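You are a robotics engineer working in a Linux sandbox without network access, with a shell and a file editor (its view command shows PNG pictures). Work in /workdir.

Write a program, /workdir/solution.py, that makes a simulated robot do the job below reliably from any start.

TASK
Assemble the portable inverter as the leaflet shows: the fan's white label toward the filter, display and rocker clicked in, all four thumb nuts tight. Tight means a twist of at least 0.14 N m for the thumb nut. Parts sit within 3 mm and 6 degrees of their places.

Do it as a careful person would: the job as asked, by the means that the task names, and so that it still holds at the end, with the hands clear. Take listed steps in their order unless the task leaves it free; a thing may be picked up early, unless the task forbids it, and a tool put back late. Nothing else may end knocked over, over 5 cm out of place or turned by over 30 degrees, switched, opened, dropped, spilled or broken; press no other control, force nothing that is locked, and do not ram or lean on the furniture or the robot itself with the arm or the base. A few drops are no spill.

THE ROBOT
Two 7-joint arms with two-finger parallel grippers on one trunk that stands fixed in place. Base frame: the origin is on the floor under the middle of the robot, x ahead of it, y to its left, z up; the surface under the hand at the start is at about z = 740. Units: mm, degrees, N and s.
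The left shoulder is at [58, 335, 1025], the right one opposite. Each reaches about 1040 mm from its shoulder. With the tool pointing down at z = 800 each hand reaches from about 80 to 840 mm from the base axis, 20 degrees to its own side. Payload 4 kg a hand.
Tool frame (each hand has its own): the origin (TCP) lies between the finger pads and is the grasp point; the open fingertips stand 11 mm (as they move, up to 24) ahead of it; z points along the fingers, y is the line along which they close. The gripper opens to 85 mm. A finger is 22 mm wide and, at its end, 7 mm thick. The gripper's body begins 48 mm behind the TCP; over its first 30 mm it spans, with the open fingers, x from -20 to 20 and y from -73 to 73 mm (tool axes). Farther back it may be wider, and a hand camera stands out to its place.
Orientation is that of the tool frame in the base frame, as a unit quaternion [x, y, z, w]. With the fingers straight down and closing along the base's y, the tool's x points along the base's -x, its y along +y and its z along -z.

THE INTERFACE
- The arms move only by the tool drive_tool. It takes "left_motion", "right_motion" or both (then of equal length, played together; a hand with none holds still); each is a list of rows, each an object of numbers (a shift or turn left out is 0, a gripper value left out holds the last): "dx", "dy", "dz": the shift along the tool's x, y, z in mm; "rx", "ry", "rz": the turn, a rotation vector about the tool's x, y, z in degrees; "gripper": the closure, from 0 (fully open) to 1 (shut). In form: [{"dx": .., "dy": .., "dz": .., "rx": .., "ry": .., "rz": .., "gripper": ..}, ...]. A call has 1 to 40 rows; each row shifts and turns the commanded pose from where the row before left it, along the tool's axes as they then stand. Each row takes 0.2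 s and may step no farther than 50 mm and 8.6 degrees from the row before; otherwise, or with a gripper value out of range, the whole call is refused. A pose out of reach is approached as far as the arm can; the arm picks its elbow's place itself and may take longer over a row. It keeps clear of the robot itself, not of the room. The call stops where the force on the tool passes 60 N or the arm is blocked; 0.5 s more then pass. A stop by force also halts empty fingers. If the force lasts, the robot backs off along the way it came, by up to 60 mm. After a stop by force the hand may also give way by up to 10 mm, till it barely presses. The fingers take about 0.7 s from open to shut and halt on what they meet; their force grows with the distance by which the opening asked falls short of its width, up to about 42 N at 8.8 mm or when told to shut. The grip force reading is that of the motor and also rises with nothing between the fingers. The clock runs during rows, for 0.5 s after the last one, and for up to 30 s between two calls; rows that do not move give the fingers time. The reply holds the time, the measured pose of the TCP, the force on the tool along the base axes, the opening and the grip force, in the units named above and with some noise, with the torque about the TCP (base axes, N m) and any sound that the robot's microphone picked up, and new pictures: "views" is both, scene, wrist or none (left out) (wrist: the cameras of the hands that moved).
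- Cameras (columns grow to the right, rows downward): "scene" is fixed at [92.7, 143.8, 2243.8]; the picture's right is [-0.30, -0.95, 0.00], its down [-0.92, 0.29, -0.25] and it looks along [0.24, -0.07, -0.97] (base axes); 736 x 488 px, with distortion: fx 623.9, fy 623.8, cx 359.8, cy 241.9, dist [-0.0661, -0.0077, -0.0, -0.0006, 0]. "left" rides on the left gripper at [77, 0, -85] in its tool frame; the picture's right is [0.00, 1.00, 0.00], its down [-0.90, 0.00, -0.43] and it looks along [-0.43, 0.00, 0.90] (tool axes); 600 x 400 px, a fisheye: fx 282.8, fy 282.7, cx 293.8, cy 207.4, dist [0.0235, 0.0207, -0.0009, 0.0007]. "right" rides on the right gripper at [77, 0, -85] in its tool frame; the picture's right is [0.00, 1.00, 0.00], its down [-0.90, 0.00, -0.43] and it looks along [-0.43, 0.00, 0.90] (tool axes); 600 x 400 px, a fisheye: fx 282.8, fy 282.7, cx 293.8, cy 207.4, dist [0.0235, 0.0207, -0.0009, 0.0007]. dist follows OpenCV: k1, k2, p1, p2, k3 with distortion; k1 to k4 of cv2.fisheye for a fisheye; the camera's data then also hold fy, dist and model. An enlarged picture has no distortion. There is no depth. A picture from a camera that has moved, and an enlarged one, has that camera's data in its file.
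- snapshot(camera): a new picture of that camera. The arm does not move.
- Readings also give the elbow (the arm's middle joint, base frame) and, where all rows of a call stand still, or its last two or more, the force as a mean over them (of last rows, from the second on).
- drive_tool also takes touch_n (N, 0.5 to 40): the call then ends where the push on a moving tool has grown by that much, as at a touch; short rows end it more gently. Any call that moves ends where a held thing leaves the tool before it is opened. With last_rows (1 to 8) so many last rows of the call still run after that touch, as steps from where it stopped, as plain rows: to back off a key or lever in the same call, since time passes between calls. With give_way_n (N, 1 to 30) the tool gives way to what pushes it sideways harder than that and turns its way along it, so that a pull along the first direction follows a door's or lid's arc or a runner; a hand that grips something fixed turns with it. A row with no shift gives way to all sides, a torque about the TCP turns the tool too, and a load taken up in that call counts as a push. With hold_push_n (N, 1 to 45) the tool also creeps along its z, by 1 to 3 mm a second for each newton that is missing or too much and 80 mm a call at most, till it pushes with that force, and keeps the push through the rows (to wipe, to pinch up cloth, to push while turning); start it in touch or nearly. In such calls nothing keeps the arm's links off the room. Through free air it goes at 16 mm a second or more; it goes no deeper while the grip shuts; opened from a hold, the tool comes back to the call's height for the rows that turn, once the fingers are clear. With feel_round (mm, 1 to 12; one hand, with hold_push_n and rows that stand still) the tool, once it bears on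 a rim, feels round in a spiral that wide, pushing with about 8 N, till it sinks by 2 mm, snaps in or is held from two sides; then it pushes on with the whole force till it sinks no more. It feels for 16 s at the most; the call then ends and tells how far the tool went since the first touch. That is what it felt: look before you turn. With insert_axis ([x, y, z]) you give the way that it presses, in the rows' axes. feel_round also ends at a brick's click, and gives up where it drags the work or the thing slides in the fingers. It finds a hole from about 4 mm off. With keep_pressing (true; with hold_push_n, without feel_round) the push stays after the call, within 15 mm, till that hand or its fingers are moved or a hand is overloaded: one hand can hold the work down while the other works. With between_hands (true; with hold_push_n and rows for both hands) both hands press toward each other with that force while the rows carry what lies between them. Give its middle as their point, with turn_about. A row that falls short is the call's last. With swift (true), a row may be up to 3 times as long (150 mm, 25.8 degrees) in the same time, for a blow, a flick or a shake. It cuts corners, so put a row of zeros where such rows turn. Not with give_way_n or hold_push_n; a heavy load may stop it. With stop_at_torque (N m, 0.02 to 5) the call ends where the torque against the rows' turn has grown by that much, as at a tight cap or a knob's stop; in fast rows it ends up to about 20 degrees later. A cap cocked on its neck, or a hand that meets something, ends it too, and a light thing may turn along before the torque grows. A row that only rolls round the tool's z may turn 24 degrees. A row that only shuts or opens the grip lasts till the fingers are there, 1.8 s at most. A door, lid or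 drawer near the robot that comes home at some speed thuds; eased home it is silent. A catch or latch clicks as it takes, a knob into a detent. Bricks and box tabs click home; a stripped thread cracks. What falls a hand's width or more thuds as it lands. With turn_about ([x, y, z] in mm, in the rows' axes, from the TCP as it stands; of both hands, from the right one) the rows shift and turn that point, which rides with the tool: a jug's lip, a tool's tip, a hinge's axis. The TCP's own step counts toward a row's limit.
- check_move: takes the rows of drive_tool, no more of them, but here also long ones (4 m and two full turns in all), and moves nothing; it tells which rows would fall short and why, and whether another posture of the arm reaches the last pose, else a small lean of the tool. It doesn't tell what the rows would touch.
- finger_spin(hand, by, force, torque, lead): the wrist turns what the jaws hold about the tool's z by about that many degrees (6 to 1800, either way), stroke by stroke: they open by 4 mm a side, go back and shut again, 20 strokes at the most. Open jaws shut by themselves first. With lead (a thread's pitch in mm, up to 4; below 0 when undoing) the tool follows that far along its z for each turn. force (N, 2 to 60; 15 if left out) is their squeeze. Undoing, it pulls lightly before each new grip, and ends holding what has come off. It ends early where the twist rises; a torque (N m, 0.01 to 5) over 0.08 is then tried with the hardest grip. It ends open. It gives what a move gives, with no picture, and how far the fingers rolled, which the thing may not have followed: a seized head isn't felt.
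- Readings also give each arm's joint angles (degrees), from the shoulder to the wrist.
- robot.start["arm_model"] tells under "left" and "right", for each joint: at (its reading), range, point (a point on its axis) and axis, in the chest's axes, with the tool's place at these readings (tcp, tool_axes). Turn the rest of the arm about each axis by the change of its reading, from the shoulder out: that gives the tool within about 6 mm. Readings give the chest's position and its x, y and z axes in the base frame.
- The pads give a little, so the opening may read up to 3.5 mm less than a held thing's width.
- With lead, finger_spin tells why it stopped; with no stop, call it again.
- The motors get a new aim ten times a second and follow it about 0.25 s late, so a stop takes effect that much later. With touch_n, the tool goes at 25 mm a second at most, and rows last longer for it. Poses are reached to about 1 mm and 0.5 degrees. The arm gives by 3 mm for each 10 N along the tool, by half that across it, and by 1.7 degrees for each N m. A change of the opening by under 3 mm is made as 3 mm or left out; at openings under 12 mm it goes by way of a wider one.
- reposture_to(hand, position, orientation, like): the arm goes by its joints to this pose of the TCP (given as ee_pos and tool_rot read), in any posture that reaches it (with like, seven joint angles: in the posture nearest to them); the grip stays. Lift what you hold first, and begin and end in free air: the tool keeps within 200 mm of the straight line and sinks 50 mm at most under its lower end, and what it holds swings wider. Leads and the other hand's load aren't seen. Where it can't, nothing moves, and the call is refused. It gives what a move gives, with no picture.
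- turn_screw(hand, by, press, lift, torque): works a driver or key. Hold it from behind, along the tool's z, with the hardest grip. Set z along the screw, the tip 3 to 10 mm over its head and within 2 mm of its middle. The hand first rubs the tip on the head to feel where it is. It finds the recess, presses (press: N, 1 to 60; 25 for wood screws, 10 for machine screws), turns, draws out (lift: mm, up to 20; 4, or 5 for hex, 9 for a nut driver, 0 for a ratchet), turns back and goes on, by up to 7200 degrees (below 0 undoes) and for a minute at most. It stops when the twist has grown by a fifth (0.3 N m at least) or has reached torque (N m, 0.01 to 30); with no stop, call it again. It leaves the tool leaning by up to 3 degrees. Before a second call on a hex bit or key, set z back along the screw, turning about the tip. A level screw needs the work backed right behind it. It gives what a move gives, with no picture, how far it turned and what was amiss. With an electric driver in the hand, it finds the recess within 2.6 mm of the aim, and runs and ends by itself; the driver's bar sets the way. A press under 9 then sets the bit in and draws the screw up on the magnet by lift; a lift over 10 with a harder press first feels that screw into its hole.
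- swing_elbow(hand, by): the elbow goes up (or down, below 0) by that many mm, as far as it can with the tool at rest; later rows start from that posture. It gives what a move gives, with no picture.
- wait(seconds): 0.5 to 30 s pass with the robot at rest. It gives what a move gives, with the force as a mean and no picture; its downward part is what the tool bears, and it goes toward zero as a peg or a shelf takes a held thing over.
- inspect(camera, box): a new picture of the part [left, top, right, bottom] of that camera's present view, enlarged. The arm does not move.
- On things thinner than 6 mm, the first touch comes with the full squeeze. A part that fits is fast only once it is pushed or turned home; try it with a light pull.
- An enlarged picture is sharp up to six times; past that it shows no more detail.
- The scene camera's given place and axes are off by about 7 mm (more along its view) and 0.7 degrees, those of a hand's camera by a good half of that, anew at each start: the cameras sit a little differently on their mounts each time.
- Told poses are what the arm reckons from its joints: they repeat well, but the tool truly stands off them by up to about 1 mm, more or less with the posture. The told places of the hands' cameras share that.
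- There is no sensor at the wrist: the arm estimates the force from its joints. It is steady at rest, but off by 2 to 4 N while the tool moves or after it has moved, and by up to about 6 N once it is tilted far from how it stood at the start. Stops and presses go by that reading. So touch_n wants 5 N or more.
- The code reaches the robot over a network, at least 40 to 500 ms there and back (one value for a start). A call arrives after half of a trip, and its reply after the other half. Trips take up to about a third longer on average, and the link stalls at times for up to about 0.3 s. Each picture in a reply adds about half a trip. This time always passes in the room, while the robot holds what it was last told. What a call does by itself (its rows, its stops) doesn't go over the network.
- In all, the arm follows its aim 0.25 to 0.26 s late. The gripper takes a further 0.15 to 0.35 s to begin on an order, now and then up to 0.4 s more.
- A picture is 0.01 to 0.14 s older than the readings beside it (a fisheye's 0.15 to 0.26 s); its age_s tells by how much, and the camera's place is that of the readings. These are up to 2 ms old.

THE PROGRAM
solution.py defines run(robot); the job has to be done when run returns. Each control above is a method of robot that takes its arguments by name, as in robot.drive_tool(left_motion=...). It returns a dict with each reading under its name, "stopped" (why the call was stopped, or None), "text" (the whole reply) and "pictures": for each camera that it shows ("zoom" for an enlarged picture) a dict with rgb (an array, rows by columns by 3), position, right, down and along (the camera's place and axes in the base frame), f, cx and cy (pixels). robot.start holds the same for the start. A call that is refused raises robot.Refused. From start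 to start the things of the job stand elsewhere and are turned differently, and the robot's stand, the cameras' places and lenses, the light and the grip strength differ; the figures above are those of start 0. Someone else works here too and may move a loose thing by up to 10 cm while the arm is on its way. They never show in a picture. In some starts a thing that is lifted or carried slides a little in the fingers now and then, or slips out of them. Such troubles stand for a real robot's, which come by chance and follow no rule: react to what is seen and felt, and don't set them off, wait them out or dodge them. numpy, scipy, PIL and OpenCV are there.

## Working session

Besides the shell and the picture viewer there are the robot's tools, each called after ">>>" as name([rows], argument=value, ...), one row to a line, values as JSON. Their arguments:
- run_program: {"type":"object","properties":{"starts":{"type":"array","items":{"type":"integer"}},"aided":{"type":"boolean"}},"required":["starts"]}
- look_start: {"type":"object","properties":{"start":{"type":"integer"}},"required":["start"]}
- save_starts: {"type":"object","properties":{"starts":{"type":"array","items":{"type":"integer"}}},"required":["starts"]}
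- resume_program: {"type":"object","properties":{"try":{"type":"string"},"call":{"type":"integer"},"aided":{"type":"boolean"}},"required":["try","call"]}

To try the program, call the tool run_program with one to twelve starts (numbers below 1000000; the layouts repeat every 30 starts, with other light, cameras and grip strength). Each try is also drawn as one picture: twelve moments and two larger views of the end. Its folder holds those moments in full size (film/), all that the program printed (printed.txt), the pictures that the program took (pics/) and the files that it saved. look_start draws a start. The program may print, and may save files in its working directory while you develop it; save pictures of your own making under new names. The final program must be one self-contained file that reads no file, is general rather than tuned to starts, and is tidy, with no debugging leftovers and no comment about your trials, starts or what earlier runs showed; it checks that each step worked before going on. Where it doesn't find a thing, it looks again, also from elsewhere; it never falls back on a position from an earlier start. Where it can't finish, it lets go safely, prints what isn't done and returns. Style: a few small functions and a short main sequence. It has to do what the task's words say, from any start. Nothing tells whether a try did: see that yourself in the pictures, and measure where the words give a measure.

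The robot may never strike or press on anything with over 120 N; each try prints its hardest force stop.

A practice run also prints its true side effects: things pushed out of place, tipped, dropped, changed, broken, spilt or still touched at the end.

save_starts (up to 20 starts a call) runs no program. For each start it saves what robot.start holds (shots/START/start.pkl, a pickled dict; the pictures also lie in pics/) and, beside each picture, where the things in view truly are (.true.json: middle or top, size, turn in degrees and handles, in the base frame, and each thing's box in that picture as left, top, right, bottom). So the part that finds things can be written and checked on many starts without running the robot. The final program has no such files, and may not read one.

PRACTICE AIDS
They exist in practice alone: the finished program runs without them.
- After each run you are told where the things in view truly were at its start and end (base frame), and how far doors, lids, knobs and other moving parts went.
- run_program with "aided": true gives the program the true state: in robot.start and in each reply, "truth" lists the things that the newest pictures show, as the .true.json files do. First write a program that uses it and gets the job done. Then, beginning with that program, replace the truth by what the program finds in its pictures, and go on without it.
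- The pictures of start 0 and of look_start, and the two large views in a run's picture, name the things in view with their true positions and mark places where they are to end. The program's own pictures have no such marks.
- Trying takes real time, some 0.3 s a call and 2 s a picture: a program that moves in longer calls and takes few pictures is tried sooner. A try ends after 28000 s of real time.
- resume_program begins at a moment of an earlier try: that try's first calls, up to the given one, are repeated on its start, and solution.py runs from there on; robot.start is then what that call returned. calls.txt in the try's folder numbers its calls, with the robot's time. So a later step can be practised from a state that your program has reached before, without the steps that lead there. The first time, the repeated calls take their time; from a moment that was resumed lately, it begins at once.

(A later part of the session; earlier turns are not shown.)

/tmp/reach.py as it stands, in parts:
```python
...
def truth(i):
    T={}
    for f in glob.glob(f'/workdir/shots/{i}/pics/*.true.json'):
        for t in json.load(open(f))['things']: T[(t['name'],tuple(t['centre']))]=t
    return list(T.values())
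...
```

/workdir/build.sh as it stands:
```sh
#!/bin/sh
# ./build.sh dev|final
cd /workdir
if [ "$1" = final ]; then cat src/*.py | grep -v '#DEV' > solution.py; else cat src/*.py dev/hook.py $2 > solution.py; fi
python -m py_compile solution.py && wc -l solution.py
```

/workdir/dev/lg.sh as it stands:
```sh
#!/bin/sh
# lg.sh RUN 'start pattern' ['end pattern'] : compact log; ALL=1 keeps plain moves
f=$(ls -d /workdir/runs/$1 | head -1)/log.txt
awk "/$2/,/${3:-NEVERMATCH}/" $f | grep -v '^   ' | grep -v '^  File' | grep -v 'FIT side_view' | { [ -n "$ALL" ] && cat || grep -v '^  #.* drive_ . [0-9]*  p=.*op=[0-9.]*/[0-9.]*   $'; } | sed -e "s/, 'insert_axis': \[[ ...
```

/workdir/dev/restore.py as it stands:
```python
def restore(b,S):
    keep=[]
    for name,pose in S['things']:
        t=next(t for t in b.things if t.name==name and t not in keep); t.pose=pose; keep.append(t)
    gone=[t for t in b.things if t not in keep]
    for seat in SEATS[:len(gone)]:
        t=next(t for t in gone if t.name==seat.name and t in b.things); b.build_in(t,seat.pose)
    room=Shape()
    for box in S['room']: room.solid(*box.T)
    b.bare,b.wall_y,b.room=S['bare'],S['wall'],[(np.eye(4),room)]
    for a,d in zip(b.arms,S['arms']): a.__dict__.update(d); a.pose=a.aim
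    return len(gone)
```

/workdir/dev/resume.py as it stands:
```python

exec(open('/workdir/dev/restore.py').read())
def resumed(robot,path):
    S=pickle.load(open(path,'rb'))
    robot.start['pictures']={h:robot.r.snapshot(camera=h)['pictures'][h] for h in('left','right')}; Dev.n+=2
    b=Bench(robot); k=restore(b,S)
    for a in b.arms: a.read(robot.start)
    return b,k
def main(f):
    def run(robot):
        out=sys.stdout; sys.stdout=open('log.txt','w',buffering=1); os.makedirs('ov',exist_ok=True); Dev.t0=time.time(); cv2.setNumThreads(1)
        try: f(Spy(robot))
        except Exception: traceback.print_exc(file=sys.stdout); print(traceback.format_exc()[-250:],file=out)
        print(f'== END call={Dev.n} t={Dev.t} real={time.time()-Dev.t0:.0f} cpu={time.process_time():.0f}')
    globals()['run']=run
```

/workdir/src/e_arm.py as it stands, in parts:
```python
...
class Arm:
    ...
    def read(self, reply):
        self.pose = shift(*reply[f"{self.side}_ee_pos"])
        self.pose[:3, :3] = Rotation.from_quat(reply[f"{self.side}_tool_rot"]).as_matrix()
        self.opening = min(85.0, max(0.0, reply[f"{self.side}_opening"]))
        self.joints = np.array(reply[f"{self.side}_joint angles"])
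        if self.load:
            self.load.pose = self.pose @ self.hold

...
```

```bash
cd /workdir; W=500 dev/lg.sh '012*' 'STEP rocker'; grep TEXT runs/012*/log.txt
```

```text
== STEP rocker 56
TAKE rocker right w=31.8 tilt=15 cost=1.0
 #58 t=800.6 repost r p=[356.2, -315.9, 900.6] F=[0.9, -1.1, -0.3] op=60.1/0.1 [ -3 20 -1 114 -5 60 -16] 
 FIT refit rocker v[60] s=0.86 c=0.80 n=[171] d=[ 0.25 -0.58 -0. 0. 0. -0.15]
 FIT refit rocker v[64] s=0.70 c=0.81 n=[177] d=[ 0.24 -0.27 -0. 0. 0. 0.13]
 #66 t=812.8 drive_ r 7 T8.0 p=[349.1, -312.0, 776.8] F=[0.5, -1.3, -0.9] op=41.2/0.0 
 #70 t=822.4 repost r p=[559.6, -88.7, 917.3] F=[-1.1, -0.4, 1.5] op=31.9/37.8 [31 47 -2 61 13 83 44] 
 FIT refit chassis v[72] s=0.79 c=0.93 n=[225] d=[-0.75 0.14 -0. 0. 0. -0.03]
 FIT refit rocker v[74, 76] s=0.70 c=0.73 n=[140, 85] d=[-0.7 -0.05 0.56 0.32 2.11 0.33]
 FIT refit rocker v[74, 76] s=0.65 c=0.74 n=[141, 84] d=[-0.71 -0.06 0.66 0. 0. -0. ]
 #78 t=833.8 drive_ r 4 T8.0 p=[560.4, -88.4, 865.3] F=[-1.3, -2.2, 0.9] op=31.9/37.5 
 FIT refit chassis v[80] s=0.65 c=0.98 n=[82] d=[-0.12 0.21 -0. 0. 0. -0. ]
 FIT refit rocker v[80, 82] s=0.67 c=0.44 n=[130, 68] d=[ 0.71 0.29 -0.71 0.44 2.29 0.44]
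 FIT refit rocker v[80, 82] s=0.65 c=0.43 n=[130, 69] d=[ 0.66 0.17 -0.42 0. 0. -0. ]
 #84 t=842.9 drive_ r 7 T8.0 p=[560.6, -87.9, 858.7] F=[-0.8, -1.9, 4.4] op=31.9/37.3 
 #85 t=844.9 drive_ r 5 T8.0 p=[560.3, -88.1, 855.3] F=[-2.6, -2.1, 10.7] op=31.9/37.5 
HEIGHT rocker 5.21
 FIT refit rocker v[90, 92] s=0.69 c=0.53 n=[144, 145] d=[-0.3 0.19 0.06 -0.03 -0.19 -0.14]
ERROR rocker ((0.31), (5.32))
 #96 t=862.7 drive_ r 8 {'hold_push_n': 10} p=[561.4, -85.6, 860.6] F=[-2.8, 1.4, 9.6] op=25.1/1.3 
 #97 t=865.3 drive_ r 8 {'hold_push_n': 20} p=[561.6, -85.1, 859.2] F=[-4.8, -2.3, 20.0] op=25.7/2.9 
 #98 t=868.3 drive_ r 8 {'hold_push_n': 30} p=[560.9, -84.9, 858.4] F=[-9.6, -3.7, 32.3] op=29.1/19.4 
 #99 t=870.9 drive_ r 8 {'hold_push_n': 45} p=[561.5, -84.7, 858.8] F=[-12.9, -4.9, 45.2] op=24.5/10.8 
 #100 t=873.3 drive_ r 7 p=[560.4, -90.2, 867.9] F=[-0.1, -1.1, -1.1] op=24.8/0.0 STOP stopped in row 7 (right hand): the held thing left the tool
 FIT refit rocker v[104, 106] s=0.65 c=0.64 n=[142, 158] d=[ 0.27 0.06 -0.69 -1.61 -9.03 0.01]
ERROR rocker ((0.30), (6.99))
== STEP nut 106
TAKE nut right w=22 tilt=0 cost=0.0
 #108 t=887.8 repost r p=[501.3, -277.5, 898.9] F=[-1.5, -0.8, -1.7] op=59.5/0.0 [ 8 28 1 100 -1 53 -24] 
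 FIT refit nut v[110] s=0.93 c=0.91 n=[87] d=[ 0.91 0.59 0. 0. 0. 16.71]
 FIT refit nut v[114] s=0.84 c=0.87 n=[88] d=[ 0.14 -0.09 0. 0. 0. 12.19]
 #116 t=900.4 drive_ r 7 T8.0 p=[501.6, -275.8, 767.0] F=[-1.0, -1.1, -0.4] op=30.7/0.0 
 #120 t=913.4 repost r p=[601.2, -141.6, 907.0] F=[-2.4, -1.4, 0.5] op=22.0/39.0 [ 20 42 2 70 -1 68 -119] 
 FIT refit chassis v[122] s=0.76 c=0.61 n=[169] d=[ 1.13 0.1 -0. 0. 0. 0.06]
 FIT refit nut v[124, 126] s=0.91 c=0.88 n=[67, 19] d=[-0.09 -0.92 0.7 -0.38 0.33 -0. ]
 FIT refit nut v[124, 126] s=0.91 c=0.88 n=[67, 19] d=[-0.05 -0.82 0.63 -0. -0. 0. ]
 #128 t=923.8 drive_ r 2 T8.0 p=[600.9, -141.8, 862.9] F=[0.2, -2.0, 0.5] op=22.0/39.0 
 FIT refit chassis v[130] s=0.73 c=0.74 n=[67] d=[ 0.07 -0.42 -0. 0. 0. 0. ]
 FIT refit nut v[130, 132] s=0.92 c=0.86 n=[73, 19] d=[-0.41 -0.34 -0.04 -0.31 0.56 1.36]
 FIT refit nut v[130, 132] s=0.91 c=0.85 n=[72, 19] d=[-0.35 -0.25 -0.11 -0. -0. 0. ]
 #134 t=932.5 drive_ r 7 T8.0 p=[600.9, -141.1, 855.7] F=[-1.9, -1.4, 2.8] op=22.0/39.2 
 #135 t=933.8 drive_ r 1 T8.0 p=[600.8, -141.1, 855.7] F=[-2.8, -0.5, 1.3] op=22.0/39.3 
HEIGHT nut 5.18
 #136 t=947.7 finger r {'by': 90, 'lead': 0.8, 'torque': 0.2} p=[601.5, -142.1, 855.5] F=[-0.8, -0.4, -0.9] op=32.9/0.1 fingers rolled: 90.0 | strokes: 2
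 FIT refit nut v[138, 140] s=0.89 c=0.88 n=[87, 6] d=[ 0.21 0.95 -0.51 -0.37 0.09 -3.6 ]
ERROR nut ((1.32), (4.73))
 #141 t=984.5 finger r {'by': 360, 'lead': 0.8, 'torque': 0.2} p=[600.9, -141.1, 855.1] F=[-0.5, -0.3, -0.2] op=32.9/0.1 fingers rolled: 360.0 | strokes: 3
 FIT refit nut v[143, 145] s=0.89 c=0.87 n=[96, 4] d=[ 0.14 -0.26 -0.75 0.14 -0.21 -2.31]
ERROR nut ((1.04), (3.99))
 #146 t=1047.0 finger r {'by': 720, 'lead': 0.8, 'torque': 0.2} p=[601.1, -141.2, 853.7] F=[-1.8, -1.0, 0.5] op=32.9/0.0 fingers rolled: 720.0 | strokes: 5
 FIT refit nut v[148, 150] s=0.89 c=0.87 n=[96, 4] d=[-0.09 -0.03 -1.48 -0.15 0.07 0.18]
ERROR nut ((1.02), (2.51))
 #151 t=1125.6 finger r {'by': 1800, 'lead': 0.8, 'torque': 0.2} p=[600.7, -140.5, 850.8] F=[-1.4, -1.2, -0.9] op=32.5/0.0 fingers rolled: 940.0 | strokes: 6
 FIT refit nut v[153, 155] s=0.84 c=0.77 n=[96, 2] d=[-0.2 0.28 -1.71 0.02 0.49 2.8 ]
ERROR nut ((1.33), (0.80))
 #156 t=1154.4 finger r {'by': 1800, 'lead': 0.8, 'torque': 0.2} p=[601.1, -141.0, 851.1] F=[1.7, -2.3, 0.6] op=33.2/0.1 STOP the twist at the wrist rose to the torque asked for fingers rolled: 71.0 | strokes: 3 | stopped: the twist at the wrist rose to the torque asked for
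 FIT refit nut v[158, 160] s=0.92 c=0.82 n=[87, 87] d=[ 0.38 -0.32 -0.5 0.21 -0.32 3.96]
ERROR nut ((0.96), (0.24))
 FIT refit nut v[165, 167] s=0.90 c=0.86 n=[96, 96] d=[-0.05 0.11 0.04 -0.21 -0.01 -1.04]
ERROR nut ((1.06), (0.32))
== END call=167 t=1168.4 real=655 cpu=16
   TEXT '' [26.5, 45.6, 14.2, 74.7, -11.6, 61.0, -141.2] [-0.02, -0.05, -0.05] [-12.0, -3.5, 4.3, 111.1, -29.6, 67.7, -93.7] [0.12, -0.07, -0.03]
   TEXT '' [32.6, 47.0, 26.1, 74.8, -21.4, 63.1, -134.5] [0.05, 0.09, -0.03] [-12.0, -3.5, 4.3, 111.1, -29.6, 67.7, -93.7] [0.24, -0.01, 0.02]
   TEXT '' [34.4, 47.8, 30.1, 75.0, -25.0, 63.9, -131.8] [0.12, -0.21, 0.04] [-12.0, -3.5, 4.3, 111.1, -29.6, 67.7, -93.7] [0.27, -0.28, 0.03]
   TEXT '' [39.8, 50.2, 41.0, 75.9, -34.0, 66.0, -166.5] [0.13, -0.11, 0.18] [-12.0, -3.5, 4.3, 111.1, -29.6, 67.7, -93.7] [0.15, -0.51, 0.06]
   TEXT '' [29.2, 46.4, 19.9, 75.1, -17.2, 61.3, -90.0] [0.34, 0.5, -0.11] [-12.0, -3.5, 4.3, 111.1, -29.6, 67.7, -93.7] [0.2, -0.25, 0.07]
```

```bash
cd /workdir
cat dev/reach.py | head -20; cat dev/shots.py; python - <<'E'
exec(open('/workdir/dev/lib.py').read())
for t in truth(21): print(t)
E
```

```text
import json,glob,numpy as np
def truth(i):
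    T={}
    for f in glob.glob(f'/workdir/shots/{i}/pics/*.true.json'):
        for t in json.load(open(f))['things']: T[(t['name'],tuple(t['centre']))]=t
    return list(T.values())
if __name__=='__main__':
  for i in range(30):
    T=truth(i); c=[t for t in T if t['name']=='inverter chassis'][0]
    a=np.radians(c['yaw']); R=np.array([[np.cos(a),-np.sin(a)],[np.sin(a),np.cos(a)]])
    d=lambda p:(int(np.hypot(p[0]-60,p[1]-330)),int(np.hypot(p[0]-60,p[1]+330)))
    st=[d(c['centre'][:2]+R@[x,y]) for x in(120,-120) for y in (48,-48)]
    far=[(t['name'],d(t['centre'])) for t in T if min(d(t['centre']))>700]
    print(i,st,max(min(s) for s in st),far)
import pickle,json,numpy as np,cv2
def pinhole(p,f=330,w=760,h=520):
    K=np.array([[p['f'],0,p['cx']],[0,p['fy'],p['cy']],[0,0,1]]); N=np.array([[f,0,w/2],[0,f,h/2+15],[0,0,1]])
    m=cv2.fisheye.initUndistortRectifyMap(K,np.array(p['dist'],float),np.eye(3),N,(w,h),cv2.CV_32FC1)
    return dict(p,rgb=cv2.remap(np.asarray(p['rgb']),*m,cv2.INTER_CUBIC),f=f,cx=w/2,cy=h/2+15)
def start(i): return pickle.load(open(f'/workdir/shots/{i}/start.pkl','rb'))
{'name': 'inverter chassis', 'centre': [658.0, 13.0, 786.0], 'size': [262.0, 112.0, 92.0], 'yaw': -119.0, 'tilt': 0, 'foot_top_z': [740.0, 832.0], 'box': [146, 197, 310, 329]}
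{'name': 'board rail', 'centre': [423.0, 20.0, 749.0], 'size': [176.0, 16.0, 18.0], 'yaw': -100.0, 'tilt': 0, 'foot_top_z': [740.0, 758.0], 'box': [166, 104, 284, 142]}
{'name': 'board rail', 'centre': [492.0, 62.0, 749.0], 'size': [176.0, 16.0, 18.0], 'yaw': 101.0, 'tilt': 0, 'foot_top_z': [740.0, 758.0], 'box': [199, 150, 311, 183]}
{'name': 'tested circuit board', 'centre': [518.0, 333.0, 764.0], 'size': [82.0, 168.0, 48.0], 'yaw': -168.0, 'tilt': 0, 'foot_top_z': [740.0, 788.0], 'box': [368, 148, 468, 214]}
{'name': 'case fan', 'centre': [486.0, -118.0, 770.0], 'size': [60.0, 60.0, 20.0], 'yaw': -79.0, 'tilt': 90, 'foot_top_z': [740.0, 800.0], 'box': [122, 147, 161, 194]}
{'name': 'air filter', 'centre': [705.0, -231.0, 777.0], 'size': [4.0, 60.0, 60.0], 'yaw': -92.0, 'tilt': 0, 'foot_top_z': [747.0, 807.0], 'box': [106, 258, 128, 299]}
{'name': 'louvred end plate', 'centre': [772.0, -281.0, 769.0], 'size': [20.0, 89.0, 76.0], 'yaw': -130.0, 'tilt': 80, 'foot_top_z': [727.0, 812.0], 'box': [91, 283, 134, 317]}
{'name': 'outlet end plate', 'centre': [707.0, -179.0, 785.0], 'size': [16.0, 89.0, 76.0], 'yaw': -92.0, 'tilt': 1, 'foot_top_z': [747.0, 823.0], 'box': [124, 256, 154, 313]}
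{'name': 'inverter cover', 'centre': [658.0, 313.0, 795.0], 'size': [262.0, 112.0, 110.0], 'yaw': -93.0, 'tilt': 0, 'foot_top_z': [740.0, 849.0], 'box': [322, 221, 481, 307]}
{'name': 'thumb nut', 'centre': [584.0, -442.0, 746.0], 'size': [22.0, 22.0, 13.0], 'yaw': -179.0, 'tilt': 0, 'foot_top_z': [740.0, 753.0], 'box': [33, 210, 42, 221]}
{'name': 'thumb nut', 'centre': [520.0, -266.0, 746.0], 'size': [22.0, 22.0, 13.0], 'yaw': 89.0, 'tilt': 0, 'foot_top_z': [740.0, 753.0], 'box': [80, 180, 93, 193]}
{'name': 'thumb nut', 'centre': [554.0, -385.0, 746.0], 'size': [22.0, 22.0, 13.0], 'yaw': -129.0, 'tilt': 0, 'foot_top_z': [740.0, 753.0], 'box': [45, 198, 55, 208]}
{'name': 'thumb nut', 'centre': [495.0, -351.0, 746.0], 'size': [22.0, 22.0, 13.0], 'yaw': -83.0, 'tilt': 0, 'foot_top_z': [740.0, 753.0], 'box': [47, 170, 58, 182]}
{'name': 'display module', 'centre': [577.0, -221.0, 749.0], 'size': [46.0, 32.0, 19.0], 'yaw': 110.0, 'tilt': 0, 'foot_top_z': [740.0, 759.0], 'box': [97, 204, 123, 228]}
{'name': 'power rocker', 'centre': [498.0, -485.0, 751.0], 'size': [25.0, 32.0, 22.0], 'yaw': 69.0, 'tilt': 0, 'foot_top_z': [740.0, 761.0], 'box': [6, 171, 20, 190]}
{'name': 'plate stand', 'centre': [705.0, -231.0, 758.0], 'size': [160.0, 112.0, 37.0], 'yaw': -92.0, 'tilt': 0, 'foot_top_z': [740.0, 777.0], 'box': [88, 241, 164, 301]}
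```

```bash
cd /workdir && cat dev/resume.py > /tmp/y.py; cat >> /tmp/y.py <<'E'
@main
def _(robot):
    def show(r): print('TEXT',r['right_moment'],r['right_tool_rot'],r['right_joint angles'],{k:v for k,v in r.items() if not k.startswith(('left','right','chest','text','pic','truth'))})
    show(robot.start)
    for tq in (0.2,0.2,0.3,0.4,0.6,0.9):
        r=robot.finger_spin(hand='right',by=180,lead=0.8,torque=tq); show(r)
        t=robot.snapshot(camera='right'); print('TRUTH',[x for x in t['truth'] if 'nut' in x['name'] and x['centre'][2]>800] if isinstance(t['truth'],list) else t['truth'])
E
./build.sh dev /tmp/y.py
```

```text
1638 solution.py
```

>>> resume_program(try="012_start100", call=540, aided=true)

```text
start 100: the program ran to its end; ended at 1258 s after 12 calls; force stops 0; side effects: none; picture: runs/013_start100/film.png
truly, at the start (base frame, mm): inverter chassis middle [573.0, -15.0, 786.0], turned -100.0 degrees; board rail middle [423.0, 15.0, 749.0], turned -96.0 degrees; board rail middle [357.0, -4.0, 749.0], turned 98.0 degrees; tested circuit board middle [429.0, 273.0, 764.0], turned -160.0 degrees; case fan middle [477.0, -216.0, 770.0], turned -73.0 degrees; air filter middle [588.0, -251.0, 777.0], turned -91.0 degrees; louvred end plate middle [495.0, -398.0, 750.0], turned 175.0 degrees; outlet end plate middle [589.0, -200.0, 785.0], turned -91.0 degrees; inverter cover middle [590.0, 308.0, 795.0], turned -92.0 degrees; thumb nut middle [414.0, -180.0, 746.0], turned 113.0 degrees; thumb nut middle [502.0, -276.0, 746.0], turned -81.0 degrees; thumb nut middle [341.0, -197.0, 746.0], turned 91.0 degrees; thumb nut middle [401.0, -247.0, 746.0], turned -83.0 degrees; display module middle [403.0, -459.0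, 749.0], turned 130.0 degrees; power rocker middle [344.0, -310.0, 751.0], turned -21.0 degrees; plate stand middle [588.0, -251.0, 758.0], turned -91.0 degrees
truly, at the end (base frame, mm): inverter chassis middle [574.0, -15.0, 786.0], turned -100.0 degrees; tested circuit board middle [576.0, -8.0, 778.0], turned 169.0 degrees; case fan middle [557.0, -110.0, 776.0], turned -97.0 degrees; air filter middle [554.0, -124.0, 790.0], turned -100.0 degrees; louvred end plate middle [551.0, -141.0, 784.0], turned -100.0 degrees; outlet end plate middle [594.0, 99.0, 784.0], turned -100.0 degrees; inverter cover middle [574.0, -16.0, 801.0], turned -100.0 degrees; thumb nut middle [414.0, -180.0, 746.0], turned 113.0 degrees; thumb nut middle [601.0, -141.0, 830.0], turned 127.0 degrees; thumb nut middle [341.0, -197.0, 746.0], turned 91.0 degrees; thumb nut middle [401.0, -247.0, 746.0], turned -83.0 degrees; display module middle [588.0, 63.0, 823.0], turned 80.0 degrees; power rocker middle [560.0, -94.0, 829.0], turned 80.0 degrees; plate stand middle [588.0, -251.0, 758.0], turned -91.0 degrees; inverter leaflet middle [822.0, 53.0, 873.0], turned -75.0 degrees
```

```bash
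cd /workdir; cut -c1-450 runs/013*/log.txt
```

```text
TEXT [0.36, 0.51, -0.11] [0.747, -0.665, -0.006, -0.004] [29.2, 46.4, 19.9, 75.1, -17.2, 61.3, -90.0] {'stopped': None, 'time_s': 1158.6, '5.94 times; it has an f, cx and cy of its own': '', 'arm_model': {'left': {'at': [17.19, 21.22, -21.56, 72.33, 7.6, 87.81, 142.38], 'range': [[-175.0, 175.0], [-126.0, 126.0], [-175.0, 175.0], [2.0, 145.0], [-175.0, 175.0], [-117.0, 117.0], [-175.0, 175.0]], 'point': [[60.0, 330.0, -128.4], [61.6, 335.1, 0.0],
  #1 t=1171.0 finger r  {'by': 180, 'lead': 0.8, 'torque': 0.2} p=[600.8, -141.3, 851.2] F=[0.3, -1.9, -0.3] op=32.5/0.0  STOP the twist at the wrist rose to the torque asked for fingers rolled: 2.0 | strokes: 2 | stopped: the twist at the wrist rose to the torque asked for
TEXT [0.24, 0.12, -0.14] [0.735, -0.678, -0.006, -0.005] [29.4, 46.4, 20.4, 75.2, -17.7, 61.3, -91.7] {'stopped': 'the twist at the wrist rose to the torque asked for', 'time_s': 1171.0, 'fingers rolled': 2.0, 'strokes': 2}
TRUTH [{'name': 'thumb nut', 'centre': [601.0, -141.0, 830.0], 'size': [22.0, 22.0, 13.0], 'yaw': 140.0, 'tilt': 0, 'foot_top_z': [824.0, 837.0]}]
  #3 t=1183.8 finger r  {'by': 180, 'lead': 0.8, 'torque': 0.2} p=[600.8, -141.5, 851.2] F=[-0.7, -0.2, -1.5] op=32.5/0.1  STOP the twist at the wrist rose to the torque asked for fingers rolled: 2.0 | strokes: 2 | stopped: the twist at the wrist rose to the torque asked for
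TEXT [-0.02, 0.04, 0.03] [0.719, -0.695, -0.006, -0.005] [29.7, 46.4, 21.1, 75.3, -18.2, 61.4, -94.0] {'stopped': 'the twist at the wrist rose to the torque asked for', 'time_s': 1183.8, 'fingers rolled': 2.0, 'strokes': 2}
TRUTH [{'name': 'thumb nut', 'centre': [601.0, -141.0, 830.0], 'size': [22.0, 22.0, 13.0], 'yaw': 137.0, 'tilt': 0, 'foot_top_z': [824.0, 837.0]}]
  #5 t=1197.1 finger r  {'by': 180, 'lead': 0.8, 'torque': 0.3} p=[600.8, -141.0, 851.2] F=[0.4, 2.2, -2.3] op=32.5/0.0  STOP the twist at the wrist rose to the torque asked for fingers rolled: 2.0 | strokes: 2 | stopped: the twist at the wrist rose to the torque asked for
TEXT [-0.39, 0.14, 0.01] [-0.688, 0.725, 0.005, 0.006] [30.4, 46.5, 22.3, 75.5, -19.3, 61.4, -98.3] {'stopped': 'the twist at the wrist rose to the torque asked for', 'time_s': 1197.1, 'fingers rolled': 2.0, 'strokes': 2}
TRUTH [{'name': 'thumb nut', 'centre': [601.0, -141.0, 830.0], 'size': [22.0, 22.0, 13.0], 'yaw': 134.0, 'tilt': 0, 'foot_top_z': [824.0, 837.0]}]
  #7 t=1210.3 finger r  {'by': 180, 'lead': 0.8, 'torque': 0.4} p=[600.8, -140.9, 851.2] F=[0.6, -1.0, -0.5] op=32.5/0.0  STOP the twist at the wrist rose to the torque asked for fingers rolled: 2.0 | strokes: 2 | stopped: the twist at the wrist rose to the torque asked for
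TEXT [0.06, 0.12, -0.02] [-0.663, 0.749, 0.005, 0.006] [31.0, 46.6, 23.3, 75.7, -20.0, 61.4, -101.7] {'stopped': 'the twist at the wrist rose to the torque asked for', 'time_s': 1210.3, 'fingers rolled': 2.0, 'strokes': 2}
TRUTH [{'name': 'thumb nut', 'centre': [601.0, -141.0, 830.0], 'size': [22.0, 22.0, 13.0], 'yaw': 132.0, 'tilt': 0, 'foot_top_z': [824.0, 837.0]}]
  #9 t=1231.0 finger r  {'by': 180, 'lead': 0.8, 'torque': 0.6} p=[601.2, -140.9, 851.2] F=[-0.1, -1.1, 0.5] op=32.5/0.0   fingers rolled: 180.0 | strokes: 2
TEXT [0.07, 0.09, -0.01] [-0.208, 0.978, 0.006, 0.002] [38.1, 49.2, 37.6, 75.9, -31.4, 64.9, -153.0] {'stopped': None, 'time_s': 1231.0, 'fingers rolled': 180.0, 'strokes': 2}
TRUTH [{'name': 'thumb nut', 'centre': [601.0, -141.0, 830.0], 'size': [22.0, 22.0, 13.0], 'yaw': 129.0, 'tilt': 0, 'foot_top_z': [824.0, 837.0]}]
  #11 t=1257.2 finger r  {'by': 180, 'lead': 0.8, 'torque': 0.9} p=[600.6, -141.6, 851.6] F=[1.9, -2.0, 0.8] op=32.5/0.1   fingers rolled: 180.0 | strokes: 3
TEXT [0.24, 0.26, 0.2] [-0.212, 0.977, 0.004, 0.003] [38.1, 49.1, 37.5, 76.0, -31.2, 64.8, -152.7] {'stopped': None, 'time_s': 1257.2, 'fingers rolled': 180.0, 'strokes': 3}
TRUTH [{'name': 'thumb nut', 'centre': [601.0, -141.0, 830.0], 'size': [22.0, 22.0, 13.0], 'yaw': 127.0, 'tilt': 0, 'foot_top_z': [824.0, 837.0]}]
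== END call=12 t=1257.2 real=192 cpu=1
```

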